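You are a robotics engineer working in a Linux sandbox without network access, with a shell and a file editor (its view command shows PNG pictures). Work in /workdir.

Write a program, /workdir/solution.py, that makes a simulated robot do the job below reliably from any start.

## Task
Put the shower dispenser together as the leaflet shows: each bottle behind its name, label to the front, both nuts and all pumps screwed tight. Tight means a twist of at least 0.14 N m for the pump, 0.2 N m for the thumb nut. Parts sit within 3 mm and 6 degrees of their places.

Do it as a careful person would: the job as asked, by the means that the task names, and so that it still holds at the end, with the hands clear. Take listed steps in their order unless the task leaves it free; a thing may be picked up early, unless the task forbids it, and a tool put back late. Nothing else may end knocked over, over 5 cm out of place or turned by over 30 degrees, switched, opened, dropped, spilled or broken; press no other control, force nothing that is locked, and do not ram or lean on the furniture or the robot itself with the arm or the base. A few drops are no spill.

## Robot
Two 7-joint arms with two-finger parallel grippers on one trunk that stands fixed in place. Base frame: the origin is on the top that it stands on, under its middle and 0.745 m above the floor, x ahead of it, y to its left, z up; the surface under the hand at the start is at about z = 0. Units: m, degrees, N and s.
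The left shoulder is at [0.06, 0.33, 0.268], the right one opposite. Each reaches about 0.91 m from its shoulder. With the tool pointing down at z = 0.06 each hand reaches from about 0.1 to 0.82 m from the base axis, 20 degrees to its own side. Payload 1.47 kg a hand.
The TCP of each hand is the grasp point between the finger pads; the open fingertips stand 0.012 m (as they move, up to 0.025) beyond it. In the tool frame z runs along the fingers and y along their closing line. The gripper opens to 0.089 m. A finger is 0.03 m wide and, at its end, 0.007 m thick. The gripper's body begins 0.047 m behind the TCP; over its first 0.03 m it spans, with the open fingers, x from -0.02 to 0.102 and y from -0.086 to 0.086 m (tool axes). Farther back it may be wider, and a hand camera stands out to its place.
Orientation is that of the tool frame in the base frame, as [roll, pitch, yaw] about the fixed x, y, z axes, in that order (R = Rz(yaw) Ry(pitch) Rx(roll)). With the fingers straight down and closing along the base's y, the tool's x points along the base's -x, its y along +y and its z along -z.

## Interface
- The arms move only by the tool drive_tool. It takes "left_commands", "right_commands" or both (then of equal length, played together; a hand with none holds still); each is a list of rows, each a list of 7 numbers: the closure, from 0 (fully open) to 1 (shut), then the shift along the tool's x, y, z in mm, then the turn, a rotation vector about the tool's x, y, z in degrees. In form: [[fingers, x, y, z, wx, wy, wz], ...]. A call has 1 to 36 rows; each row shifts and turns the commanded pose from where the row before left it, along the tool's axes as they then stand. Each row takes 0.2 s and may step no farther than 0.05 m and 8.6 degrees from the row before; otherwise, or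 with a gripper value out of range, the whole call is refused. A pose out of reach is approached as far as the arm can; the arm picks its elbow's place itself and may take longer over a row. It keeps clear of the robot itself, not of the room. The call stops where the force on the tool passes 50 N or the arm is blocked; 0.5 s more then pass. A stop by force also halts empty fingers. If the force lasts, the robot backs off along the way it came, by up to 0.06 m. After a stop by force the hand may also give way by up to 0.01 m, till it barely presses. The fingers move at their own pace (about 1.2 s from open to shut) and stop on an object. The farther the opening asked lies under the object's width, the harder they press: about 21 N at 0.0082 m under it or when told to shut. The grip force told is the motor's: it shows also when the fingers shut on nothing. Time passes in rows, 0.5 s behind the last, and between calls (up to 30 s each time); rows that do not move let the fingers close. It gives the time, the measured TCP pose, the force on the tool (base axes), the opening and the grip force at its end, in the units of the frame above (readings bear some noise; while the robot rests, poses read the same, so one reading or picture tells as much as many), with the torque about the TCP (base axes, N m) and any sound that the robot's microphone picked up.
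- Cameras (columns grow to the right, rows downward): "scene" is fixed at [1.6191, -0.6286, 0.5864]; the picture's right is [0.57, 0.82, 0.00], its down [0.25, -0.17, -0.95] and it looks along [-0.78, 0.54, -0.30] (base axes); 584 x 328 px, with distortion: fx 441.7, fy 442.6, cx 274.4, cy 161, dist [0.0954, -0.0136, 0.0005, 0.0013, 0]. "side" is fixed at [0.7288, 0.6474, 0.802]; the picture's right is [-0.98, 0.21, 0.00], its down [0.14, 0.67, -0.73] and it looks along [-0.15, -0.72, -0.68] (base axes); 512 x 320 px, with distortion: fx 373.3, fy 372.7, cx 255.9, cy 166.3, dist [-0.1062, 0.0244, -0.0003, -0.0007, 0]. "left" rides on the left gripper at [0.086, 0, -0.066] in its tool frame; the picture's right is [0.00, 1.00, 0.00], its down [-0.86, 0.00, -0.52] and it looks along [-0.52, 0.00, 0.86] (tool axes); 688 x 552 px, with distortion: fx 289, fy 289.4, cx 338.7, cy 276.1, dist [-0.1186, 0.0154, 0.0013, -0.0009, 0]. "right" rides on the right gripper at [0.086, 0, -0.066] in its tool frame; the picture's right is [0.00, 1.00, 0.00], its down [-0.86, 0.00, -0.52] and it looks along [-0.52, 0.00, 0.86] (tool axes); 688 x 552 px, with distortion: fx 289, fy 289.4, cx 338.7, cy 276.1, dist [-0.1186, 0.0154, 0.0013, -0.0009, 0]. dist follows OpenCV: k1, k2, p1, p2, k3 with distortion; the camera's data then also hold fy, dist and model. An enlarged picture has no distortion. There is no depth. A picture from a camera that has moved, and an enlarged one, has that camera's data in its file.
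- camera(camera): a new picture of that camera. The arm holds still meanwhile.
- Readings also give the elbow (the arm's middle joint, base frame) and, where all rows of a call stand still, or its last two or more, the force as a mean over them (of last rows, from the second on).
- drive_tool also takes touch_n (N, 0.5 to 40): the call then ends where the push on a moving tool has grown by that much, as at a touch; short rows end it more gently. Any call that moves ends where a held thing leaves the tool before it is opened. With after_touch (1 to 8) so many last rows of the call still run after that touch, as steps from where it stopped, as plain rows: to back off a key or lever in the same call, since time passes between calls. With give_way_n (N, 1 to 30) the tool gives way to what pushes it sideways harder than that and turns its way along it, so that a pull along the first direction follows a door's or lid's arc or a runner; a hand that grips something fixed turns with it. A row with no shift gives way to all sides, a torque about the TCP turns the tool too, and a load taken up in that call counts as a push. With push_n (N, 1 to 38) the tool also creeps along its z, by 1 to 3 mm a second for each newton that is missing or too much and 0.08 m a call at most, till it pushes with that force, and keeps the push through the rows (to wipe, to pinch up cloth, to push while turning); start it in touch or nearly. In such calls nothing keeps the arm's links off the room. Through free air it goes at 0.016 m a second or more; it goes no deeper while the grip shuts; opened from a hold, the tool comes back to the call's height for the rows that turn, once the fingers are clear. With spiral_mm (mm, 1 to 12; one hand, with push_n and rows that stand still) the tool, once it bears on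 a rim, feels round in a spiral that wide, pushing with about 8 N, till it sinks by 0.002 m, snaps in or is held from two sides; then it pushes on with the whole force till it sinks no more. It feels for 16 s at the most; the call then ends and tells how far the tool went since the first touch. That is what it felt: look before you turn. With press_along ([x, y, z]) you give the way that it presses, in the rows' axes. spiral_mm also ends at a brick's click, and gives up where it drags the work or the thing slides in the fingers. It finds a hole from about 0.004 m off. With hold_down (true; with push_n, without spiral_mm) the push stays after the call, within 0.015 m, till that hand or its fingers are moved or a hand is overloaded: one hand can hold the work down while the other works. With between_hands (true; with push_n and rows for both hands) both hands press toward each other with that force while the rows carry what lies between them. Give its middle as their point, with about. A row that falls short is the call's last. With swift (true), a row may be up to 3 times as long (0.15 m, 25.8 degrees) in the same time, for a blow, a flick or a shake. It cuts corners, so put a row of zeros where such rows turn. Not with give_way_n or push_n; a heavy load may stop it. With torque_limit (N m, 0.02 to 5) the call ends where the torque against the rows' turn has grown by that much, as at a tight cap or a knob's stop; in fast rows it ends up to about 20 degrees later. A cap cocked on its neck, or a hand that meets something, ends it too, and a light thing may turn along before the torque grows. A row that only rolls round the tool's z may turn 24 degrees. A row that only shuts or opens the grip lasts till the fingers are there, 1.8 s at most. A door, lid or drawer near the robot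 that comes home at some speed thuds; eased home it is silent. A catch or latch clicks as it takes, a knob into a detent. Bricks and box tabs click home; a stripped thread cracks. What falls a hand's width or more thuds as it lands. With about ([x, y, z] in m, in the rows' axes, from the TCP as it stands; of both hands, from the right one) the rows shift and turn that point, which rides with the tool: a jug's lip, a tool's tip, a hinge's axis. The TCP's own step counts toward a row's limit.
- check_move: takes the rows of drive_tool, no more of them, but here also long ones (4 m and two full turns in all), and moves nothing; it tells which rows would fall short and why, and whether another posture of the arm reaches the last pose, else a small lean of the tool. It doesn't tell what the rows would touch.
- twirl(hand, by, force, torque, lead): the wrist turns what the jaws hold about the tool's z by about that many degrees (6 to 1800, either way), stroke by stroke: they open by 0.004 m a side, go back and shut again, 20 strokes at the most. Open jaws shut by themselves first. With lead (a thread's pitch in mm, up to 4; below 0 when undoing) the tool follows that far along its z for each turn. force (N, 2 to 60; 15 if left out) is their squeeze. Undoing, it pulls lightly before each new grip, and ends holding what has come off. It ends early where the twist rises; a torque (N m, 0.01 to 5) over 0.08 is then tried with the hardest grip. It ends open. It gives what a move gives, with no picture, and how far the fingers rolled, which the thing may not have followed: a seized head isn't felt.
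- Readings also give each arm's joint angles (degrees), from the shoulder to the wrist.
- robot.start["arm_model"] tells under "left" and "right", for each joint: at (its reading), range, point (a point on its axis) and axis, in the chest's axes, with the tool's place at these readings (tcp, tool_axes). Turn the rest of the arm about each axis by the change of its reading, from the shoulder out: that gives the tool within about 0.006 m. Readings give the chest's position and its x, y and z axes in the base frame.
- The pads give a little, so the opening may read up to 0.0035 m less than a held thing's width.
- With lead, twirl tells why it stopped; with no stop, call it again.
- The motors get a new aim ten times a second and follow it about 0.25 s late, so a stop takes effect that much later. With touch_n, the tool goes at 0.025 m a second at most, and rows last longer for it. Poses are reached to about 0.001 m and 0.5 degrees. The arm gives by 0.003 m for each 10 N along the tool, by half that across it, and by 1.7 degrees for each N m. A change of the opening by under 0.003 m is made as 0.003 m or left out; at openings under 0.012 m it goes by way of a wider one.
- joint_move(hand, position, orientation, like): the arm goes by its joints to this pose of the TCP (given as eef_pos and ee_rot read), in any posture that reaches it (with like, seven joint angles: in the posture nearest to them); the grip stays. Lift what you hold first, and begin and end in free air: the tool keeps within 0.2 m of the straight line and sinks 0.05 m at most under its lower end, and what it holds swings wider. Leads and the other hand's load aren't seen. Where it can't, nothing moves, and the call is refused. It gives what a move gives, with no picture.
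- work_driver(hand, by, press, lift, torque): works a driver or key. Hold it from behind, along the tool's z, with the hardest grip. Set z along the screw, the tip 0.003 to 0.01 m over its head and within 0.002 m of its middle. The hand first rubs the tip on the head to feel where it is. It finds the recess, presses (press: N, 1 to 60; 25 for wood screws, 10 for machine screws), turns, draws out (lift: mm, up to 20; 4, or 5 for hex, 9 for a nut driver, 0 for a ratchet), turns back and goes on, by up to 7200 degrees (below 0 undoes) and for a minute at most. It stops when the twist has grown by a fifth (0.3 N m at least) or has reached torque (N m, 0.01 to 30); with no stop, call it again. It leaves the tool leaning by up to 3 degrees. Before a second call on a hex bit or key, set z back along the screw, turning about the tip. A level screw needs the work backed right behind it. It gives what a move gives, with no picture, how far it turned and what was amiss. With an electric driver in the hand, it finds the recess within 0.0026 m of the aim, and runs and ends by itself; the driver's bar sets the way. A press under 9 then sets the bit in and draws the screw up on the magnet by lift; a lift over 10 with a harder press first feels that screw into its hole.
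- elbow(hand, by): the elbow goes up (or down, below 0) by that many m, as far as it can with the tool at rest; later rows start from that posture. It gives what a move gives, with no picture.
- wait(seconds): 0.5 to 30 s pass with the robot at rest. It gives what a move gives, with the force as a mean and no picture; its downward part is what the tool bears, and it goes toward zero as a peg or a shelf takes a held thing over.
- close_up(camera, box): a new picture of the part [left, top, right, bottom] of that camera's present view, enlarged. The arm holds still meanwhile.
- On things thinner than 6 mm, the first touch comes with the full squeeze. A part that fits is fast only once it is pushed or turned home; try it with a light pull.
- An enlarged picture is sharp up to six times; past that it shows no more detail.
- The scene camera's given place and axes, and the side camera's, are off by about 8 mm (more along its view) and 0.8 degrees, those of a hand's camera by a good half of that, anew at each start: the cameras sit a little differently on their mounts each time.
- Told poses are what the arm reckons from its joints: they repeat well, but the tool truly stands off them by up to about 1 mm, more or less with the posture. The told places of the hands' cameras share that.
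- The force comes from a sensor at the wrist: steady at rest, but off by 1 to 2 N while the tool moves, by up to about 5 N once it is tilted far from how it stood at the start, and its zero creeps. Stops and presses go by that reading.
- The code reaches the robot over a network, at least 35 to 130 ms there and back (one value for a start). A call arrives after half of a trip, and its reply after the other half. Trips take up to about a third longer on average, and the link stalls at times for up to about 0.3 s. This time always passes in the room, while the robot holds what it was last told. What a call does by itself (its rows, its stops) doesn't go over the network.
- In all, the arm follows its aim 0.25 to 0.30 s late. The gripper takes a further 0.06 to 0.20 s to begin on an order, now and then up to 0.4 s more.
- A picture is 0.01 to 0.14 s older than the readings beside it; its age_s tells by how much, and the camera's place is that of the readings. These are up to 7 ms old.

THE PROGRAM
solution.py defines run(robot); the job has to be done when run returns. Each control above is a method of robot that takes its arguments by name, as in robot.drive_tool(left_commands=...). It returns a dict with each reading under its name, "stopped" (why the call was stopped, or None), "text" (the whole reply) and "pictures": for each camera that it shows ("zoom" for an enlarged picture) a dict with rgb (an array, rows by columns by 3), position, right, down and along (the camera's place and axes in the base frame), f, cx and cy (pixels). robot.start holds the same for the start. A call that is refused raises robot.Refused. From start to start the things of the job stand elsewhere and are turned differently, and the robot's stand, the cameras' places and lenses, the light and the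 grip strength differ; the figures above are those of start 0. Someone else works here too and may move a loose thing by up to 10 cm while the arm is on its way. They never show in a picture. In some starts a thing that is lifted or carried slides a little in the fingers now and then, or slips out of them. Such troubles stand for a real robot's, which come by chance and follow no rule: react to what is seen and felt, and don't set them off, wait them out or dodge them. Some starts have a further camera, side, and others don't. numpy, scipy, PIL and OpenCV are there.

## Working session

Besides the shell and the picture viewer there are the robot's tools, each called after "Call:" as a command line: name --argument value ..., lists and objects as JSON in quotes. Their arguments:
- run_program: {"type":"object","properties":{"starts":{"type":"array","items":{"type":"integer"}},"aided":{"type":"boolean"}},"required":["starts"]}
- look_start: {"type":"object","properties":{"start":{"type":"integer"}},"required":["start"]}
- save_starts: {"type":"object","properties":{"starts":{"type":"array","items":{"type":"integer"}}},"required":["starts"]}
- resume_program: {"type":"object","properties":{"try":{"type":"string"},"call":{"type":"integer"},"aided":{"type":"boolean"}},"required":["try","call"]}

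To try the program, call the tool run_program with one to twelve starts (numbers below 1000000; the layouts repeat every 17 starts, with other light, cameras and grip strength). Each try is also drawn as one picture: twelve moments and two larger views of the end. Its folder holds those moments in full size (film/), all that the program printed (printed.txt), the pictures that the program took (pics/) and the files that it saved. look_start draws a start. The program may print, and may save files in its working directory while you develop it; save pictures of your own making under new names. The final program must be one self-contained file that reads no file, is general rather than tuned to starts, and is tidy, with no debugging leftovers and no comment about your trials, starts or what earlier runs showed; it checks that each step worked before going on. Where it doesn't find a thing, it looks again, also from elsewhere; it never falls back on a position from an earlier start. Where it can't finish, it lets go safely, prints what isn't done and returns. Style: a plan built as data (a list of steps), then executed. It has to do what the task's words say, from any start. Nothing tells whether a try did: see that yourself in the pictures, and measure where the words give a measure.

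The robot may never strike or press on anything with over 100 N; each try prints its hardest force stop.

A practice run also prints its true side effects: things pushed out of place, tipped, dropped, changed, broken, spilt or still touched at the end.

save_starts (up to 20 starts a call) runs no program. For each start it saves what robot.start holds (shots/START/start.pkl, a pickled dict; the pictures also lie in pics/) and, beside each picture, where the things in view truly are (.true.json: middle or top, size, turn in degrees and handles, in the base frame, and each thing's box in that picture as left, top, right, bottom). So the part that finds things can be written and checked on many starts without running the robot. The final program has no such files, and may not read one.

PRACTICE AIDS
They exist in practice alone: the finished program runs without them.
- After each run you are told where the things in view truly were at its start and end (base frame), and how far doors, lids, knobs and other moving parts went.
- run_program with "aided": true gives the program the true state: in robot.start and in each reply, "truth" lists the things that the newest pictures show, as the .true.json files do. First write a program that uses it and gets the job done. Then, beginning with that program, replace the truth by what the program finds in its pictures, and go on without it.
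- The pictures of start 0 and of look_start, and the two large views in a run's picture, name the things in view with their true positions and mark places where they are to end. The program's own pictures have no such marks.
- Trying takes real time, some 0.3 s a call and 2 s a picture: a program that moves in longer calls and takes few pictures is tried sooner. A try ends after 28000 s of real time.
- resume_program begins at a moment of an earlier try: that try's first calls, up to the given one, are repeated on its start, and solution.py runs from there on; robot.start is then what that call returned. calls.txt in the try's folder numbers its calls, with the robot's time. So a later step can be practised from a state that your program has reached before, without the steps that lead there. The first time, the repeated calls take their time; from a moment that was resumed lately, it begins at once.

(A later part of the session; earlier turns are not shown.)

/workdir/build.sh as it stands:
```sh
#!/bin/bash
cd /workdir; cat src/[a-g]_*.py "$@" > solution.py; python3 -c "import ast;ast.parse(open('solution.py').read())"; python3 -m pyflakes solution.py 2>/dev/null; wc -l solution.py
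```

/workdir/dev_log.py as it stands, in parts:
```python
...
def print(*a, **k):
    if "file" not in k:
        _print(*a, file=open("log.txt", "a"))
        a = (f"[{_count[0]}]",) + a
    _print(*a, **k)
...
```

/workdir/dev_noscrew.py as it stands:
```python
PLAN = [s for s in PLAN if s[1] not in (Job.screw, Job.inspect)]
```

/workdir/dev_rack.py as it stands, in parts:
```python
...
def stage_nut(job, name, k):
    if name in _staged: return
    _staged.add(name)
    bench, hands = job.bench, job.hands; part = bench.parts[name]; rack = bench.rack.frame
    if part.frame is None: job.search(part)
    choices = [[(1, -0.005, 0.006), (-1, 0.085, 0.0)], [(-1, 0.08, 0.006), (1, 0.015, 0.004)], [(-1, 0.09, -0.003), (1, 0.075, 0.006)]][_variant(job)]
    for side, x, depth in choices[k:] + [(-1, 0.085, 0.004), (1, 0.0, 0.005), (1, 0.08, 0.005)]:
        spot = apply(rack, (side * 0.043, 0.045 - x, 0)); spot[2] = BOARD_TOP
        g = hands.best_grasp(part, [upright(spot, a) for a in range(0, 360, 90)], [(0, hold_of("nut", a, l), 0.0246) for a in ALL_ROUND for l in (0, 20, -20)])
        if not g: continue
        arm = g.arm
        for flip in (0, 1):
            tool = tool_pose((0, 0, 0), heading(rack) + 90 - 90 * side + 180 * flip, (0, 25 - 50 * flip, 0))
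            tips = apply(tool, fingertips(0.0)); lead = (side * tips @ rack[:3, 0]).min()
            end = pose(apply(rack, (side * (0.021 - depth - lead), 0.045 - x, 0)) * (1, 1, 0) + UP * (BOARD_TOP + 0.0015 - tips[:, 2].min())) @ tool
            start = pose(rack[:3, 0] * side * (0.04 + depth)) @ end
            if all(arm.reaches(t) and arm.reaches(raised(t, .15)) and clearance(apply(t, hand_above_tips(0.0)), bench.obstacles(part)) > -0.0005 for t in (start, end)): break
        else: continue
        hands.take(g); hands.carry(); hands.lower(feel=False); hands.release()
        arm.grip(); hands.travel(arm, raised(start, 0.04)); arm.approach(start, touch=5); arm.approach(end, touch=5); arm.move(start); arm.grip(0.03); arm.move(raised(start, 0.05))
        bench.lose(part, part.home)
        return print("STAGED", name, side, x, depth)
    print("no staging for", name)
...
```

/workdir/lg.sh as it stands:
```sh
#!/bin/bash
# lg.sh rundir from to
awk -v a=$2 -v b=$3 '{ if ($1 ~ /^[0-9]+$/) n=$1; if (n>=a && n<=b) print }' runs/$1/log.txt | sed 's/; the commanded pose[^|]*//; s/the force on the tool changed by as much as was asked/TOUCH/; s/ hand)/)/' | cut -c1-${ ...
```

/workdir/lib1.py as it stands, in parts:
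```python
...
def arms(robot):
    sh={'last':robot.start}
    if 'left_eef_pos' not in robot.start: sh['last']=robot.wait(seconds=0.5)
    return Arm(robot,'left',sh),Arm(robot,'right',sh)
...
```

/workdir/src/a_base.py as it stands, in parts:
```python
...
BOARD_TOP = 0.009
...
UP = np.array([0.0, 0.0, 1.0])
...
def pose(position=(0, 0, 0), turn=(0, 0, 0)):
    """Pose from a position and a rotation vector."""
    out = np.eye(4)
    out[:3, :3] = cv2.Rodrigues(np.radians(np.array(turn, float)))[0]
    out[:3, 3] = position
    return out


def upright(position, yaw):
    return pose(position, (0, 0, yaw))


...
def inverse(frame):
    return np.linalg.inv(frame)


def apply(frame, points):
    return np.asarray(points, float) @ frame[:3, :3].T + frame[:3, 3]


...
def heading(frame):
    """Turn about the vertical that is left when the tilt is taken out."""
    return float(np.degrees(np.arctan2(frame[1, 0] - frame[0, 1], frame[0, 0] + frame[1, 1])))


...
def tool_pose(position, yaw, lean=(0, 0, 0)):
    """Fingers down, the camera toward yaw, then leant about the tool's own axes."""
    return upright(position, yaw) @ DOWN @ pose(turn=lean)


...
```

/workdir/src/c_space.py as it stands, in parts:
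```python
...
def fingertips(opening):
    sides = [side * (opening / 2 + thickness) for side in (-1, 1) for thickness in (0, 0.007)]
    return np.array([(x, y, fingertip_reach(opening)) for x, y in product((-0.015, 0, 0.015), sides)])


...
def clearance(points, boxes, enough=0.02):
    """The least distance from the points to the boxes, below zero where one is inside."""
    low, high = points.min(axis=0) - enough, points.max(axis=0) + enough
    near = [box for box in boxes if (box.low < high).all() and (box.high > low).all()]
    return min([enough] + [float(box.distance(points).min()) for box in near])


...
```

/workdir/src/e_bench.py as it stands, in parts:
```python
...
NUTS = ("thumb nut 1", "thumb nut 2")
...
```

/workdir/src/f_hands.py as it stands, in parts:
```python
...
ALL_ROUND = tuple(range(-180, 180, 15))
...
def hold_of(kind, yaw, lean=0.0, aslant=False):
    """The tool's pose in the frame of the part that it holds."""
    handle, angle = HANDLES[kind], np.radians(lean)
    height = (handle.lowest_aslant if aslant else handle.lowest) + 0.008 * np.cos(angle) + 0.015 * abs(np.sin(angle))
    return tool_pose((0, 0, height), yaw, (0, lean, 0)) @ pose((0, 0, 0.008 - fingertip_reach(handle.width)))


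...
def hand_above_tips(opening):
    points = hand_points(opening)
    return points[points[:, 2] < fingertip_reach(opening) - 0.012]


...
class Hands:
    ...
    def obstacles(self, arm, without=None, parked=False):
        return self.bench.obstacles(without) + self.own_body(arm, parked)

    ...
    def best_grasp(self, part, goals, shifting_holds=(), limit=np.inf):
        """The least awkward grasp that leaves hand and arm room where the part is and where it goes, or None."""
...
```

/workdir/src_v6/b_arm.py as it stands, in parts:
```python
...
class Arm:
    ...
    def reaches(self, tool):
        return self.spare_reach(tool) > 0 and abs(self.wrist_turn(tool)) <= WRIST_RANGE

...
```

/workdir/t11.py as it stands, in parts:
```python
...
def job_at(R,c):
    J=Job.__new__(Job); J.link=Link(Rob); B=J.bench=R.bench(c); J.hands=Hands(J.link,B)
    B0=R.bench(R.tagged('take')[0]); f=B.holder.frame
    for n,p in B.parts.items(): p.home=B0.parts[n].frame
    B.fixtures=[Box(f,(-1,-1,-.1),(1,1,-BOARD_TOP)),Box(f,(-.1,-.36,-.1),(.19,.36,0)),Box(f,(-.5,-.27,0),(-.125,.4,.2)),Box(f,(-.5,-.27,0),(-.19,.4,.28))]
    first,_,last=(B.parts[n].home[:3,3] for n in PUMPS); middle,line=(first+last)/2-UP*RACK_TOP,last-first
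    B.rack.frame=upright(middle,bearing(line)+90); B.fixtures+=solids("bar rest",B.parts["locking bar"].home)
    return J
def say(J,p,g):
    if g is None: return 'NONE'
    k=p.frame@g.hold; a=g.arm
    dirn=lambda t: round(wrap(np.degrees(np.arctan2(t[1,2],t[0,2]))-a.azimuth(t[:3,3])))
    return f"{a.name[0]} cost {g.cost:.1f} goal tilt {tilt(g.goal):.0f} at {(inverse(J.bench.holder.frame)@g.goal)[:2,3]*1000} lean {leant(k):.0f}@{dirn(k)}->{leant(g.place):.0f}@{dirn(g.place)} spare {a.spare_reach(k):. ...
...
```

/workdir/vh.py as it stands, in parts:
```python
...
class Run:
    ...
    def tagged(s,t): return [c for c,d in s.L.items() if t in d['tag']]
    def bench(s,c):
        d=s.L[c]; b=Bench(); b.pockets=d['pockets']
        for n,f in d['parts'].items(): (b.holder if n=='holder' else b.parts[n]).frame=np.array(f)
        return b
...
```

```bash
cd /workdir && (OMP_NUM_THREADS=1 timeout 1500 python3 t40.py 1 80 nut v > v/mc_nut.txt 2>&1 &) ; cat > t42.py <<'E'
from t11 import *
R=Run('034_start4'); c=[c for c in R.tagged('take<fit_part') if np.array(R.L[c]['parts']['locking bar'])[2,3]>.1][0]
J=job_at(R,c); bench=J.bench; hands=J.hands; rack=bench.rack.frame; part=bench.parts[NUTS[0]]
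for side,x,depth in [(1,0,.005),(-1,.085,.004)]:
    spot = apply(rack, (side * 0.048, 0.045 - x, 0)); spot[2] = BOARD_TOP
    g = hands.best_grasp(part, [upright(spot, a) for a in range(0, 360, 90)], [(0, hold_of("nut", a, l), 0.0246) for a in ALL_ROUND for l in (0, 20, -20)])
    print(say(J,part,g)); arm=hands.arms[1]
    for flip in (0,1):
            tool = tool_pose((0, 0, 0), heading(rack) + 90 - 90 * side + 180 * flip, (0, 25 - 50 * flip, 0))
            tips = apply(tool, fingertips(0.0)); lead = (side * tips @ rack[:3, 0]).min()
            end = pose(apply(rack, (side * (0.021 - depth - lead), 0.045 - x, 0)) * (1, 1, 0) + UP * (BOARD_TOP + 0.0015 - tips[:, 2].min())) @ tool
            print(flip,side*tool[:3,2]@rack[:3,0],arm.reaches(end),clearance(apply(end, hand_above_tips(0.0)), bench.obstacles(part)))
E
python3 t42.py
```

```text
l cost 2.6 goal tilt 0 at [  0.1 318.6] lean 20@99->20@-85 spare 0.07 0.26
0 0.4226182617406995 True -0.020817508905259362
1 0.42261826174069944 True -0.02081750890905813
l cost 2.5 goal tilt 0 at [ 85.  222.5] lean 20@114->20@120 spare 0.05 0.11
0 0.42261826174069944 True -0.02070376607702974
1 0.42261826174069944 True -0.02070376607702974
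```

```bash
cd /workdir && sed -i 's/(0, 25 - 50 \* flip, 0)/(0, 50 * flip - 25, 0)/; s/side \* 0.043/side * 0.048/; s/(0.04 + depth)/(0.045 + depth)/' dev_rack.py t42.py && python3 t42.py; sleep 540; cat v/mc_nut.txt
```

```text
l cost 2.6 goal tilt 0 at [  0.1 318.6] lean 20@99->20@-85 spare 0.07 0.26
0 -0.4226182617406995 True 0.002546057447777323
1 -0.42261826174069944 True 0.001021430905579171
l cost 2.5 goal tilt 0 at [ 85.  222.5] lean 20@114->20@120 spare 0.05 0.11
0 -0.42261826174069944 True 0.0035460574477773517
1 -0.42261826174069944 True 0.0035460574477773517
```

```bash
cd /workdir && ./build.sh dev_noscrew.py dev_rack.py dev_log.py; sleep 400; cat v/mc_nut.txt; pgrep -f t40
```

```text
2021 solution.py
steps [11  5 37 13 10  4] none 0.0
```

Call:
run_program --starts '[4,6,15,2,8]' --aided true

```text
start 4: the program ran to its end; ended at 382 s after 238 calls; force stops 0; side effects: none; picture: runs/035_start4/film.png
truly, at the start (base frame, m): shampoo bottle middle [0.56, -0.288, 0.075], turned 96.0 degrees; shower gel bottle middle [0.47, -0.23, 0.075], turned 82.0 degrees; hand soap bottle middle [0.65, -0.346, 0.075], turned 94.0 degrees; locking bar middle [0.655, -0.03, 0.024], turned 90.0 degrees; pump middle [0.635, 0.247, 0.091], turned -180.0 degrees; pump middle [0.56, 0.247, 0.091], turned -180.0 degrees; pump middle [0.485, 0.247, 0.091], turned -180.0 degrees; thumb nut middle [0.662, 0.148, 0.017], turned -32.0 degrees; thumb nut middle [0.57, 0.16, 0.017], turned 90.0 degrees; shower dispenser leaflet middle [0.223, 0.019, 0.133], turned 86.0 degrees; dispenser holder middle [0.515, -0.03, 0.077], turned 90.0 degrees; beige work board middle [0.56, -0.03, 0.061], turned 90.0 degrees
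truly, at the end (base frame, m): shampoo bottle middle [0.514, -0.099, 0.087], turned 90.0 degrees; shower gel bottle middle [0.515, -0.03, 0.087], turned 90.0 degrees; hand soap bottle middle [0.514, 0.04, 0.087], turned 90.0 degrees; locking bar middle [0.514, -0.03, 0.129], turned 90.0 degrees; pump middle [0.635, 0.247, 0.091], turned -180.0 degrees; pump middle [0.56, 0.247, 0.091], turned -180.0 degrees; pump middle [0.485, 0.247, 0.091], turned -180.0 degrees; thumb nut middle [0.606, 0.231, 0.017], turned -26.0 degrees; thumb nut middle [0.563, 0.16, 0.017], turned 90.0 degrees; shower dispenser leaflet middle [0.223, 0.019, 0.133], turned 86.0 degrees
[121] STAGED thumb nut 1 -1 0.09 -0.003
[163] set thumb nut 1 on its thread: the fingers did not close on the thumb nut 1
[200] set thumb nut 1 on its thread: no hand can bring a tube under the rack to thumb nut 1
[235] set thumb nut 1 on its thread: no hand can bring a tube under the rack to thumb nut 1
[238] Not done: set thumb nut 1 on its thread; stage; set thumb nut 2 on its thread; clear the hands
[238] real time 545 cpu 55 turned []

start 6: the program ran to its end; ended at 543 s after 313 calls; force stops 0; side effects: none; picture: runs/035_start6/film.png
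truly, at the start (base frame, m): shampoo bottle middle [0.263, -0.175, 0.075], turned 51.0 degrees; shower gel bottle middle [0.221, -0.064, 0.075], turned 56.0 degrees; hand soap bottle middle [0.286, -0.28, 0.075], turned 49.0 degrees; locking bar middle [0.513, -0.06, 0.024], turned 45.0 degrees; pump middle [0.695, 0.15, 0.091], turned 135.0 degrees; pump middle [0.642, 0.203, 0.091], turned 135.0 degrees; pump middle [0.588, 0.256, 0.091], turned 135.0 degrees; thumb nut middle [0.644, 0.093, 0.017], turned 11.0 degrees; thumb nut middle [0.587, 0.134, 0.017], turned 45.0 degrees; shower dispenser leaflet middle [0.269, 0.297, 0.133], turned 67.0 degrees; dispenser holder middle [0.414, 0.039, 0.077], turned 45.0 degrees; beige work board middle [0.445, 0.007, 0.061], turned 45.0 degrees
truly, at the end (base frame, m): shampoo bottle middle [0.364, -0.01, 0.087], turned 45.0 degrees; shower gel bottle middle [0.413, 0.039, 0.087], turned 45.0 degrees; hand soap bottle middle [0.463, 0.089, 0.087], turned 45.0 degrees; locking bar middle [0.414, 0.04, 0.129], turned 45.0 degrees; pump middle [0.695, 0.149, 0.091], turned 135.0 degrees; pump middle [0.641, 0.204, 0.091], turned 138.0 degrees; pump middle [0.588, 0.256, 0.091], turned 135.0 degrees; thumb nut middle [0.5, 0.125, 0.146], turned 126.0 degrees; thumb nut middle [0.327, -0.047, 0.146], turned 125.0 degrees; shower dispenser leaflet middle [0.269, 0.297, 0.133], turned 67.0 degrees
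[107] no staging for thumb nut 1
[145] STAGED thumb nut 2 -1 0.085 0.004
[185] set thumb nut 2 on its thread: the fingers did not close on the thumb nut 2
[313] The dispenser is put together.
[313] real time 761 cpu 58 turned []

start 15: the program ran to its end; ended at 606 s after 369 calls; force stops 0; side effects: none; picture: runs/035_start15/film.png
truly, at the start (base frame, m): shampoo bottle middle [0.671, -0.161, 0.075], turned 141.0 degrees; shower gel bottle middle [0.566, -0.184, 0.075], turned 127.0 degrees; hand soap bottle middle [0.775, -0.138, 0.075], turned 139.0 degrees; locking bar middle [0.555, 0.089, 0.024], turned 135.0 degrees; pump middle [0.345, 0.27, 0.091], turned -135.0 degrees; pump middle [0.292, 0.217, 0.091], turned -135.0 degrees; pump middle [0.239, 0.164, 0.091], turned -135.0 degrees; thumb nut middle [0.429, 0.225, 0.017], turned 180.0 degrees; thumb nut middle [0.361, 0.163, 0.017], turned 135.0 degrees; beige work board middle [0.488, 0.021, 0.061], turned 135.0 degrees; dispenser holder middle [0.456, -0.011, 0.077], turned 135.0 degrees; shower dispenser leaflet middle [0.271, -0.186, 0.076], turned 135.0 degrees
truly, at the end (base frame, m): shampoo bottle middle [0.506, -0.061, 0.087], turned 135.0 degrees; shower gel bottle middle [0.456, -0.011, 0.087], turned 135.0 degrees; hand soap bottle middle [0.406, 0.039, 0.087], turned 135.0 degrees; locking bar middle [0.456, -0.009, 0.129], turned 135.0 degrees; pump middle [0.345, 0.27, 0.091], turned -134.0 degrees; pump middle [0.292, 0.217, 0.091], turned -135.0 degrees; pump middle [0.239, 0.164, 0.091], turned -135.0 degrees; thumb nut middle [0.542, -0.097, 0.146], turned -111.0 degrees; thumb nut middle [0.37, 0.076, 0.146], turned 139.0 degrees; shower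 dispenser leaflet middle [0.271, -0.186, 0.076], turned 135.0 degrees
[124] STAGED thumb nut 1 -1 0.09 -0.003
[151] set thumb nut 1 on its thread: the fingers did not close on the thumb nut 1
[227] set thumb nut 1 on its thread: the thumb nut 1 is not to be found
[349] no staging for thumb nut 2
[369] The dispenser is put together.
[369] real time 903 cpu 72 turned []

start 2: the program ran to its end; ended at 458 s after 278 calls; force stops 0; side effects: none; picture: runs/035_start2/film.png
truly, at the start (base frame, m): shampoo bottle middle [0.576, -0.176, 0.075], turned 31.0 degrees; shower gel bottle middle [0.47, -0.13, 0.075], turned 82.0 degrees; hand soap bottle middle [0.666, -0.239, 0.075], turned -76.0 degrees; locking bar middle [0.655, 0.07, 0.024], turned 90.0 degrees; pump middle [0.635, 0.347, 0.091], turned -180.0 degrees; pump middle [0.56, 0.347, 0.091], turned -180.0 degrees; pump middle [0.485, 0.347, 0.091], turned -180.0 degrees; thumb nut middle [0.65, 0.26, 0.017], turned 90.0 degrees; thumb nut middle [0.578, 0.267, 0.017], turned 37.0 degrees; shower dispenser leaflet middle [0.233, 0.099, 0.133], turned 89.0 degrees; dispenser holder middle [0.515, 0.07, 0.077], turned 90.0 degrees; beige work board middle [0.56, 0.07, 0.061], turned 90.0 degrees
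truly, at the end (base frame, m): shampoo bottle middle [0.515, 0.001, 0.087], turned 90.0 degrees; shower gel bottle middle [0.514, 0.07, 0.087], turned 90.0 degrees; hand soap bottle middle [0.515, 0.14, 0.087], turned 91.0 degrees; locking bar middle [0.515, 0.07, 0.129], turned 90.0 degrees; pump middle [0.635, 0.347, 0.091], turned -180.0 degrees; pump middle [0.56, 0.347, 0.091], turned -180.0 degrees; pump middle [0.485, 0.347, 0.091], turned -180.0 degrees; thumb nut middle [0.515, -0.052, 0.146], turned -122.0 degrees; thumb nut middle [0.515, 0.192, 0.146], turned 105.0 degrees; shower dispenser leaflet middle [0.237, 0.101, 0.133], turned 88.0 degrees
[124] STAGED thumb nut 1 1 -0.005 0.006
[166] NOTE the left upper arm leant on something, up to 4 N
[170] NOTE the left upper arm leant on something, up to 5 N
[173] NOTE the left upper arm leant on something, up to 4 N
[183] set thumb nut 1 on its thread: the left hand did not arrive (it met something)
[226] set thumb nut 1 on its thread: the left hand did not arrive (stopped in row 2 (left hand): the held thing left the tool; the commanded pose is now the measured one)
[261] no staging for thumb nut 2
[278] The dispenser is put together.
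[278] real time 660 cpu 47 turned []

start 8: the program ran to its end; ended at 438 s after 261 calls; force stops 0; side effects: none; picture: runs/035_start8/film.png
truly, at the start (base frame, m): shampoo bottle middle [0.56, -0.288, 0.075], turned 96.0 degrees; shower gel bottle middle [0.47, -0.23, 0.075], turned 82.0 degrees; hand soap bottle middle [0.655, -0.363, 0.075], turned -168.0 degrees; locking bar middle [0.655, -0.03, 0.024], turned 90.0 degrees; pump middle [0.635, 0.247, 0.091], turned -180.0 degrees; pump middle [0.56, 0.247, 0.091], turned -180.0 degrees; pump middle [0.485, 0.247, 0.091], turned -180.0 degrees; thumb nut middle [0.65, 0.16, 0.017], turned 90.0 degrees; thumb nut middle [0.57, 0.16, 0.017], turned 90.0 degrees; shower dispenser leaflet middle [0.218, 0.013, 0.133], turned 94.0 degrees; dispenser holder middle [0.515, -0.03, 0.077], turned 90.0 degrees; red t-shirt middle [0.54, 0.786, 0.028], its own corners (two of the hem, then the upper outer ends) [[0.603, 0.768, 0.002], [0.574, 0.855, 0.002], [0.544, 0.882, 0.001], [0.584, 0.704, 0.001]], the middle of its top edge [0.44, 0.807, 0.002], 20% lying open; beige work board middle [0.56, -0.03, 0.061], turned 90.0 degrees
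truly, at the end (base frame, m): shampoo bottle middle [0.515, -0.1, 0.087], turned 90.0 degrees; shower gel bottle middle [0.515, -0.03, 0.087], turned 90.0 degrees; hand soap bottle middle [0.515, 0.041, 0.087], turned 90.0 degrees; locking bar middle [0.514, -0.03, 0.129], turned 90.0 degrees; pump middle [0.637, 0.247, 0.091], turned 178.0 degrees; pump middle [0.56, 0.247, 0.091], turned -180.0 degrees; pump middle [0.485, 0.247, 0.091], turned -180.0 degrees; thumb nut middle [0.515, 0.092, 0.146], turned 120.0 degrees; thumb nut middle [0.515, -0.152, 0.146], turned -159.0 degrees; shower dispenser leaflet middle [0.218, 0.013, 0.133], turned 94.0 degrees
[98] no staging for thumb nut 1
[136] STAGED thumb nut 2 -1 0.085 0.0
[261] The dispenser is put together.
[261] real time 648 cpu 47 turned []
```

```bash
cd /workdir && cat > t43.py <<'E'
from t11 import *
for s in sys.argv[1:]:
    R=Run(s); H=R.bench(R.tagged('take')[0]).holder.frame; last=None; print('=====',s)
    ev=[]
    for c,d in R.L.items():
        q=[(apply(inverse(H),t['centre'])*1000).round().astype(int).tolist() for t in d['truth'] or [] if 'nut' in t['name']]
        q=[x for x in q if x[1]>212 and x[2]<20]
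        if q and q!=last: ev.append((c-.5,f'{c} truth {q}')); last=q
    c=0
    for l in open(f'runs/{s}/log.txt'):
        m=re.match(r'(\d+) ',l)
        if m: c=int(m[1])
        elif c>100 and ('thumb nut' in l and not 'STEP' in l and not ' end ' in l or 'in_fingers pump' in l): ev.append((c,f'{c} '+re.sub(r"\{.*?\}",'',l.strip())[:110]))
    for _,e in sorted(ev,key=lambda e:e[0]): print(e)
E
python3 t43.py 035_start4 035_start6 035_start15 035_start8
```

```text
===== 035_start4
105 # recheck thumb nut 1 0.91  [0.3, 0.6, -0.0, -0.0, 0.0, 0.1]
121 STAGED thumb nut 1 -1 0.09 -0.003
123 truth [[92, 258, 8]]
129 # find thumb nut 1 False  None
141 # find thumb nut 1 True  ('at', [90.8, 260.7, 0.2, -0.0, 0.0, -2.4])
155 # find thumb nut 1 True  [-0.7, 0.1, 1.6, 1.9, 0.5, -0.1]
155 # recheck thumb nut 2 0.9  [-6.9, 0.3, 0.3, 0.0, 0.0, -0.0]
160 # recheck thumb nut 1 0.94  [0.0, -3.1, 0.1, 0.0, -0.0, -0.5]
163 set thumb nut 1 on its thread: the fingers did not close on the thumb nut 1
168 truth [[92, 260, 8]]
174 # find thumb nut 1 False  None
186 # find thumb nut 1 True  ('at', [90.8, 262.0, 0.3, -0.0, 0.0, 4.5])
200 # find thumb nut 1 True  [-0.5, 0.3, 22.3, 8.6, 179.7, -0.3]
200 # recheck thumb nut 2 0.86  [-0.2, -0.1, 0.1, 0.0, -0.0, -0.2]
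200 set thumb nut 1 on its thread: no hand can bring a tube under the rack to thumb nut 1
209 # find thumb nut 1 False  None
221 # find thumb nut 1 True  ('at', [90.4, 261.9, 22.3, 1.4, 179.8, -0.2])
235 # find thumb nut 1 True  [0.0, 0.0, -0.9, 0.0, 0.0, 1.4]
235 # recheck thumb nut 2 0.88  [0.0, -0.0, 0.1, 0.0, 0.0, 0.3]
235 set thumb nut 1 on its thread: no hand can bring a tube under the rack to thumb nut 1
238 Not done: set thumb nut 1 on its thread; stage; set thumb nut 2 on its thread; clear the hands
===== 035_start6
107 no staging for thumb nut 1
113 # recheck thumb nut 1 0.87  [0.3, 0.7, -0.0, 0.0, 0.0, 0.9]
120 # in_fingers thumb nut 1 None  [-0.0, 0.3, 0.2, -0.4, 0.1, -0.0]
125 # recheck thumb nut 1 0.74  [-0.3, -0.2, -0.1, 0.0, 0.0, -0.0]
129 # recheck thumb nut 2 0.95  [0.2, 0.5, -0.0, -0.0, 0.0, 0.0]
145 STAGED thumb nut 2 -1 0.085 0.004
147 truth [[85, 258, 8]]
153 # find thumb nut 2 False  None
163 # find thumb nut 2 True  ('at', [85.1, 259.1, 0.2, 0.0, 0.0, 46.4])
177 # find thumb nut 2 True  [-0.9, -0.8, 1.5, -1.2, 1.3, 11.9]
182 # recheck thumb nut 2 0.9  [-2.0, -1.8, -0.1, -0.0, -0.0, 0.2]
185 set thumb nut 2 on its thread: the fingers did not close on the thumb nut 2
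190 truth [[86, 264, 8]]
196 # find thumb nut 2 False  None
206 # find thumb nut 2 True  ('at', [86.4, 263.5, 1.6, -1.7, 0.7, 58.1])
220 # find thumb nut 2 True  [-0.1, 0.5, 0.2, 0.0, 0.0, -0.5]
234 # in_fingers pump 3 None  [0.1, 0.4, -0.5, 0.4, 0.5, -0.3]
243 truth [[106, 237, 8]]
243 # in_fingers pump 3 None  [0.0, -0.0, -0.1, -0.9, 0.4, 0.0]
280 # find thumb nut 2 True  ('at', [106.3, 237.2, 0.0, 0.0, 0.0, 43.7])
296 # find thumb nut 2 True  [-0.2, 0.2, 0.9, -2.7, 0.7, 1.0]
298 # recheck thumb nut 2 0.93  [-0.7, -0.9, -0.1, 0.0, 0.0, -0.0]
305 # in_fingers thumb nut 2 None  [-0.1, -0.0, 0.7, 0.6, -0.0, -0.0]
311 # recheck thumb nut 2 0.92  [-0.3, -0.5, 0.3, -0.0, -0.0, -0.0]
===== 035_start15
108 # recheck thumb nut 1 0.91  [-0.5, -0.4, -0.0, -0.0, -0.0, 0.4]
124 STAGED thumb nut 1 -1 0.09 -0.003
126 truth [[90, 259, 8]]
132 # find thumb nut 1 True  ('at', [88.5, 251.6, 4.3, -21.7, 38.2, 56.3])
143 # find thumb nut 1 True  [9.4, 0.7, 2.7, 37.2, -30.2, -96.7]
143 # recheck thumb nut 2 0.95  [-4.2, -4.0, -0.1, -0.0, -0.0, 0.5]
148 # recheck thumb nut 1 0.85  [-0.7, -0.8, 0.1, 0.0, 0.0, -0.1]
151 set thumb nut 1 on its thread: the fingers did not close on the thumb nut 1
156 truth [[90, 263, 8]]
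162 # find thumb nut 1 False  None
168 # find thumb nut 1 False  None
177 # find thumb nut 1 True  ('at', [93.1, 264.8, 16.8, 58.0, 170.4, -0.0])
193 # find thumb nut 1 False  None
203 # find thumb nut 1 True  ('at', [94.5, 269.6, 16.2, -74.7, -163.7, -0.0])
219 # find thumb nut 1 False  None
227 # find thumb nut 1 False  None
227 set thumb nut 1 on its thread: the thumb nut 1 is not to be found
235 # find thumb nut 1 False  None
241 # find thumb nut 1 False  None
250 # find thumb nut 1 True  ('at', [92.4, 262.8, -0.0, 0.0, 0.0, -35.6])
263 # find thumb nut 1 True  [0.2, -0.8, 1.1, -2.4, -1.3, 0.3]
263 # recheck thumb nut 2 0.93  [-0.0, -0.4, -0.0, -0.0, -0.0, 0.0]
277 # in_fingers pump 3 None  [0.8, 0.1, -0.3, -0.1, 0.7, 0.1]
286 truth [[75, 224, 8]]
286 # in_fingers pump 3 None  [-0.4, -0.3, -0.1, -0.5, 0.2, -0.0]
321 # find thumb nut 1 True  ('at', [77.7, 223.9, 0.0, 0.0, 0.0, -54.3])
333 # find thumb nut 1 True  [0.1, -0.1, 1.8, 1.2, 0.2, -0.4]
338 # recheck thumb nut 1 0.95  [-0.4, -0.6, -0.0, 0.0, -0.0, -0.2]
344 # in_fingers thumb nut 1 None  [-0.5, 0.1, -0.8, -0.8, -0.4, -0.0]
349 # recheck thumb nut 1 0.89  [0.2, -0.2, -0.2, -0.0, -0.0, -0.0]
349 no staging for thumb nut 2
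355 # recheck thumb nut 2 0.87  [-1.1, -0.1, -0.0, 0.0, -0.0, 1.8]
361 # in_fingers thumb nut 2 None  [-0.3, 0.2, -0.4, -0.2, -0.3, 0.0]
367 # recheck thumb nut 2 0.83  [-0.1, -0.4, 0.1, -0.0, -0.0, 0.0]
===== 035_start8
102 # recheck thumb nut 1 0.91  [-1.6, 0.2, -0.0, -0.0, -0.0, 1.4]
108 # in_fingers thumb nut 1 None  [-0.5, -0.8, -3.3, 0.3, -0.1, -0.0]
114 # recheck thumb nut 1 0.89  [-0.2, -0.7, -0.4, -0.0, 0.0, 0.0]
120 # recheck thumb nut 2 0.93  [-0.9, -0.6, -0.0, -0.0, -0.0, 0.3]
136 STAGED thumb nut 2 -1 0.085 0.0
138 truth [[85, 262, 8]]
144 # find thumb nut 2 False  None
156 # find thumb nut 2 True  ('at', [87.3, 263.2, 0.0, 0.0, 0.0, 5.6])
170 # find thumb nut 2 True  [-0.3, 0.2, 0.3, -0.0, -0.0, 4.0]
184 # in_fingers pump 3 None  [-0.0, 0.4, -0.2, 0.3, -0.0, 0.4]
193 truth [[76, 222, 8]]
193 # in_fingers pump 3 None  [-0.0, 0.2, 0.3, -0.7, 0.3, 0.2]
230 # find thumb nut 2 True  ('at', [78.7, 223.5, 16.8, -11.8, 179.5, 0.2])
244 # find thumb nut 2 True  [-0.7, -0.5, 14.8, -49.1, 168.3, -1.9]
248 # recheck thumb nut 2 0.95  [0.7, -2.3, -0.2, -0.0, -0.0, -0.2]
254 # in_fingers thumb nut 2 None  [-1.0, 0.7, -1.2, -0.3, 0.5, -0.0]
259 # recheck thumb nut 2 0.85  [1.0, -0.4, -0.6, -0.0, -0.0, 0.0]
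```

```bash
cd /workdir && ./lg.sh 035_start2 133 186 230 | grep -v "camera\|close_up" | sed 's/M \[[^]]*\]//' | cut -c1-200; ./lg.sh 035_start2 216 228 230 | sed 's/M \[[^]]*\]//' | cut -c1-200
```

```text
  # find thumb nut 1 False {'thumb nut 1': 0.79} None
134 244 l drive 6 {'swift': 1.0} [0.5187, 0.1752, 0.2005] [-179.8, -0.1, -123.4] F [0.0, 0.0, 0.0]  op 0.0887 0.0 j [3, 16, -1, -104] 
136 246 l drive 6 {'swift': 1.0} [0.6216, 0.1827, 0.1997] [179.7, -0.1, -84.7] F [-0.1, 0.1, -0.4]  op 0.0887 0.1 j [6, 11, -4, -67] 
138 247 l drive 6 {'swift': 1.0} [0.621, 0.1824, 0.3199] [179.7, -0.1, -84.7] F [-0.2, 0.2, -0.1]  op 0.0887 0.0 j [6, 11, -4, -68] 
139 251 l joint 0  [0.6148, 0.502, 0.3202] [-179.9, 0.2, 87.2] F [0.0, -0.2, 0.3]  op 0.0887 0.0 j [-14, -4, 2, 69] 
140 253 l drive 6  [0.6146, 0.5019, 0.1997] [179.9, -0.3, 87.1] F [-0.2, -0.2, 0.1]  op 0.0887 0.1 j [-13, -5, 2, 69] 
142 254 l drive 6 {'swift': 1.0} [0.5124, 0.5036, 0.1994] [179.8, 0.1, 126.1] F [-0.2, -0.5, 0.2]  op 0.0887 0.0 j [-11, -11, 1, 104] 
  # find thumb nut 1 True {'thumb nut 1': 0.94} ('at', [-7.5, 272.9, 0.2, -0.0, 0.0, -0.3])
144 257 l drive 3 {'swift': 1.0} [0.459, 0.5064, 0.1994] [179.9, 0.1, 128.8] F [0.0, -0.1, 0.2]  op 0.0887 0.0 j [-12, -12, -1, 106] 
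147 259 l drive 6 {'swift': 1.0} [0.5616, 0.5051, 0.1994] [179.8, 0.1, 89.4] F [0.0, -0.2, -0.1]  op 0.0887 0.1 j [-11, -9, 2, 68] 
150 261 l drive 6 {'swift': 1.0} [0.5618, 0.5048, 0.3201] [179.8, 0.1, 89.5] F [-0.1, -0.1, -0.2]  op 0.0887 0.0 j [-11, -10, 2, 69] 
151 264 l joint 0  [0.5709, 0.185, 0.3202] [-179.8, 0.1, -85.8] F [0.2, -0.2, 0.1]  op 0.0887 0.0 j [13, 3, -1, -70] 
152 266 l drive 6  [0.5709, 0.1866, 0.1995] [179.8, -0.2, -85.7] F [-0.3, -0.3, 0.0]  op 0.0887 0.1 j [13, 3, 0, -70] 
155 268 l drive 6 {'swift': 1.0} [0.4692, 0.1783, 0.2001] [180.0, -0.3, -125.3] F [0.2, 0.2, -0.1]  op 0.0887 0.1 j [13, 7, 1, -106] 
  # find thumb nut 1 True {'thumb nut 1': 0.75} [-0.9, 0.6, 1.5, 8.4, -0.2, 162.7]
  # recheck thumb nut 2 0.87 {'thumb nut 2': 0.87} [-0.0, -0.5, 0.1, 0.0, -0.0, 0.0]
  # recheck pump 1 0.83 {'pump 1': 0.83} [-0.1, 0.2, -0.0, -0.0, -0.0, 2.0]
  # recheck pump 2 0.83 {'pump 2': 0.83} [0.3, 0.2, 0.0, -0.0, -0.0, -0.6]
  # recheck pump 3 0.77 {'pump 3': 0.77} [0.4, 0.0, -0.0, 0.0, -0.0, 0.8]
158 276 l drive 7 {'swift': 1.0} [0.4856, 0.3101, 0.223] [-179.9, 20.1, -88.1] F [0.3, -0.3, 0.0]  op 0.0476 0.0 j [6, 6, -21, -67] 
  # recheck pump 1 0.93 {'pump 1': 0.93} [0.0, -0.1, -0.1, -0.0, -0.0, -1.9]
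160 277 l drive 2  [0.4854, 0.3117, 0.2182] [-179.9, 20.1, -89.7] F [-0.3, -0.4, 0.1]  op 0.0476 0.1 j [6, 6, -21, -68] 
161 281 l drive 15 {'touch_n': 5.0} [0.4843, 0.3352, 0.1526] [-180.0, 20.1, -89.6] F [-0.1, 0.0, 0.1]  op 0.0476 0.0 j [4, 4, -25, -66] 
162 282 l drive 1  [0.4843, 0.335, 0.1527] [-179.9, 20.1, -89.7] F [-0.2, 0.0, 0.1]  op 0.0328 27.5 j [4, 4, -25, -66] 
163 285 l drive 10  [0.4848, 0.3352, 0.2672] [179.8, 20.0, -89.8] F [-0.2, -0.3, -0.3]  op 0.0328 27.9 j [5, 4, -20, -74] 
164 287 l drive 6  [0.4847, 0.3348, 0.3597] [179.8, 20.0, -89.8] F [0.1, -0.2, -0.4]  op 0.0328 27.4 j [5, 5, -19, -78] 
165 288 l joint 0  [0.5084, 0.4965, 0.3601] [180.0, 0.1, -89.9] F [0.1, -0.4, -0.1]  op 0.0328 28.2 j [-7, -13, 0, -110] 
NOTE the left upper arm leant on something, up to 4 N
166 290 l joint 0  [0.5083, 0.4961, 0.3601] [179.5, -57.0, -89.6] F [0.3, -0.2, -0.5]  op 0.0328 27.2 j [-62, 28, 36, -118] the left upper arm leant on something, up to 4 N
167 291 l elbow 0 {'by': 0.2} [0.5084, 0.4961, 0.3601] [179.5, -57.0, -89.5] F [0.4, -0.2, -0.7]  op 0.0328 27.9 j [-62, 28, 36, -118] left hand out of reach, approached as far as the arm can: row 1
168 293 l drive 9  [0.508, 0.4973, 0.1788] [-180.0, -56.7, -89.6] F [-0.3, -0.5, -0.1]  op 0.0328 28.0 j [-60, 25, 30, -134] 
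  # in_fingers pump 1 None {'pump 1': 0.05} [-0.0, 0.0, 0.0, 0.0, -0.0, -0.0]
NOTE the left upper arm leant on something, up to 5 N
170 299 l drive 26 {'touch_n': 3.0} [0.5081, 0.4973, 0.054] [179.9, -56.8, -89.6] F [0.4, -0.1, -0.3]  op 0.0328 28.6 j [-58, 22, 27, -140] the left upper arm leant on something, up to 5 N
171 305 l drive 24 {'touch_n': 4.0} [0.5082, 0.4313, 0.0552] [-180.0, -56.8, -89.6] F [0.1, 0.1, -0.3]  op 0.0328 27.9 j [-56, 26, 32, -140] 
172 307 l drive 9  [0.5079, 0.4974, 0.0545] [179.9, -56.7, -90.0] F [0.0, -0.5, -0.4]  op 0.0328 27.8 j [-58, 23, 27, -140] 
NOTE the left upper arm leant on something, up to 4 N
173 308 l drive 4  [0.5086, 0.4974, 0.0851] [179.9, -56.8, -90.0] F [0.1, -0.1, -0.4]  op 0.0328 28.0 j [-58, 23, 28, -138] the left upper arm leant on something, up to 4 N
174 311 l drive 12  [0.5079, 0.4976, 0.3608] [179.9, -56.8, -89.9] F [-0.1, -0.8, -0.5]  op 0.0328 28.2 j [-62, 28, 36, -119] 
175 313 l joint 0  [0.4849, 0.3353, 0.3597] [-179.8, -0.1, -89.9] F [-0.2, 0.1, -0.4]  op 0.0328 27.6 j [-1, 0, 0, -91] 
176 314 l joint 0  [0.4854, 0.3352, 0.36] [-180.0, 19.9, -89.6] F [-0.2, 0.1, -0.3]  op 0.0328 28.4 j [2, 8, -18, -78] 
177 316 l drive 5  [0.4844, 0.3353, 0.2774] [-179.7, 20.5, -90.1] F [-0.3, 0.0, -0.2]  op 0.0328 28.0 j [2, 8, -20, -74] 
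  # in_fingers pump 1 None {'pump 1': 0.2} [0.0, 0.0, 0.0, 0.0, -0.0, 0.0]
179 317 l drive 2  [0.4844, 0.3351, 0.267] [-179.7, 20.5, -90.1] F [0.1, -0.3, -0.2]  op 0.0328 28.3 j [2, 8, -20, -74] 
180 319 l drive 6 {'touch_n': 2.0} [0.4846, 0.3351, 0.2447] [-179.8, 20.0, -89.6] F [-0.2, -0.1, -0.3]  op 0.0328 28.3 j [1, 7, -20, -72] 
181 322 l drive 12 {'touch_n': 5.0} [0.4846, 0.3349, 0.193] [-179.7, 20.0, -89.6] F [0.1, -0.1, -0.3]  op 0.0328 28.3 j [1, 7, -22, -69] 
182 323 l drive 4  [0.4858, 0.335, 0.1699] [179.8, 20.3, -90.0] F [-2.8, 0.3, 10.5]  op 0.0325 27.7 j [1, 7, -24, -68] 
183 324 l drive 2  [0.4859, 0.335, 0.1699] [179.9, 20.3, -90.0] F [-2.6, 0.1, 10.2]  op 0.0325 28.4 j [1, 7, -24, -68] 
set thumb nut 1 on its thread: the left hand did not arrive (it met something)
184 327 l drive 10  [0.4845, 0.3356, 0.2805] [180.0, 20.1, -90.0] F [-0.1, -0.4, -0.1]  op 0.0325 27.6 j [2, 7, -20, -75] 
185 328 l drive 2  [0.4845, 0.3357, 0.2804] [180.0, 20.1, -90.0] F [0.0, -0.5, -0.2]  op 0.0325 28.0 j [2, 7, -20, -75] 
186 329 l drive 3  [0.4856, 0.3348, 0.2847] [180.0, 20.1, -90.0] F [-0.1, 0.0, -0.4]  op 0.0325 27.7 j [2, 7, -20, -75] 
216 close_up left look_around<search
  # find thumb nut 1 True {'thumb nut 1': 0.45} [-0.8, -0.1, 2.6, -0.1, 0.8, -0.8]
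  # recheck thumb nut 2 0.97 {'thumb nut 2': 0.97} [0.1, 0.5, -0.0, 0.0, 0.0, 0.2]
  # recheck pump 2 0.93 {'pump 2': 0.93} [-0.1, -0.3, -0.0, 0.0, -0.0, 0.7]
  # recheck pump 3 0.77 {'pump 3': 0.77} [-0.1, -0.2, 0.1, -0.0, -0.0, -0.5]
217 372 l drive 6 {'swift': 1.0} [0.4881, 0.2708, 0.1702] [-179.9, 12.0, -113.5] F [-0.2, -0.4, -0.1]  op 0.0415 0.0 j [4, 9, -15, -92] 
218 373 l drive 4  [0.4882, 0.2711, 0.1098] [-180.0, 12.0, -113.5] F [0.0, -0.1, 0.0]  op 0.0415 0.0 j [4, 9, -19, -87] 
219 camera left take<grasp_for_goal
  # recheck thumb nut 1 0.74 {'thumb nut 1': 0.74} [-0.8, -1.5, -0.1, -0.0, -0.0, 0.2]
220 374 l drive 2  [0.4874, 0.2706, 0.1053] [-179.9, 12.0, -113.6] F [-0.1, -0.2, -0.3]  op 0.0415 0.1 j [4, 9, -19, -87] 
221 378 l drive 16 {'touch_n': 5.0} [0.4942, 0.2834, 0.0362] [-179.9, 12.0, -113.5] F [0.1, 0.1, -0.3]  op 0.0415 0.0 j [3, 6, -28, -81] 
222 379 l drive 1  [0.4942, 0.2834, 0.0369] [-179.9, 12.0, -113.5] F [0.9, -0.6, 1.8]  op 0.0252 27.7 j [3, 6, -28, -81] 
223 381 l drive 4  [0.4937, 0.283, 0.0669] [-180.0, 12.0, -113.5] F [-0.2, -0.3, -0.6]  op 0.0252 27.8 j [2, 7, -24, -84] 
224 385 l drive 18  [0.6185, 0.1749, 0.0641] [-179.8, 12.2, -113.9] F [0.3, -0.3, -0.5]  op 0.0252 28.3 j [10, 10, -24, -78] 
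225 camera left look_at_load<set_aside
  # in_fingers thumb nut 1 None {'thumb nut 1': 0.11} [-0.1, 0.6, -1.3, -0.6, -0.1, 0.0]
226 386 l drive 2  [0.6187, 0.1735, 0.0487] [-180.0, 12.7, -114.0] F [-0.1, -0.5, 0.3]  op 0.0 10.8 j [11, 9, -25, -77] stopped in row 2 (left): the held thing left the tool
set thumb nut 1 on its thread: the left hand did not arrive (stopped in row 2 (left): the held thing left the tool
227 388 l drive 1  [0.6186, 0.1734, 0.0488] [179.9, 12.6, -114.0] F [-0.2, -0.2, 0.5]  op 0.0139 0.0 j [11, 9, -25, -77] 
228 389 l drive 5  [0.6128, 0.1615, 0.1073] [-180.0, 12.6, -114.0] F [-0.1, -0.1, -0.5]  op 0.0139 0.1 j [11, 11, -22, -79] 
  # STEP set thumb nut 1 on its thread
```

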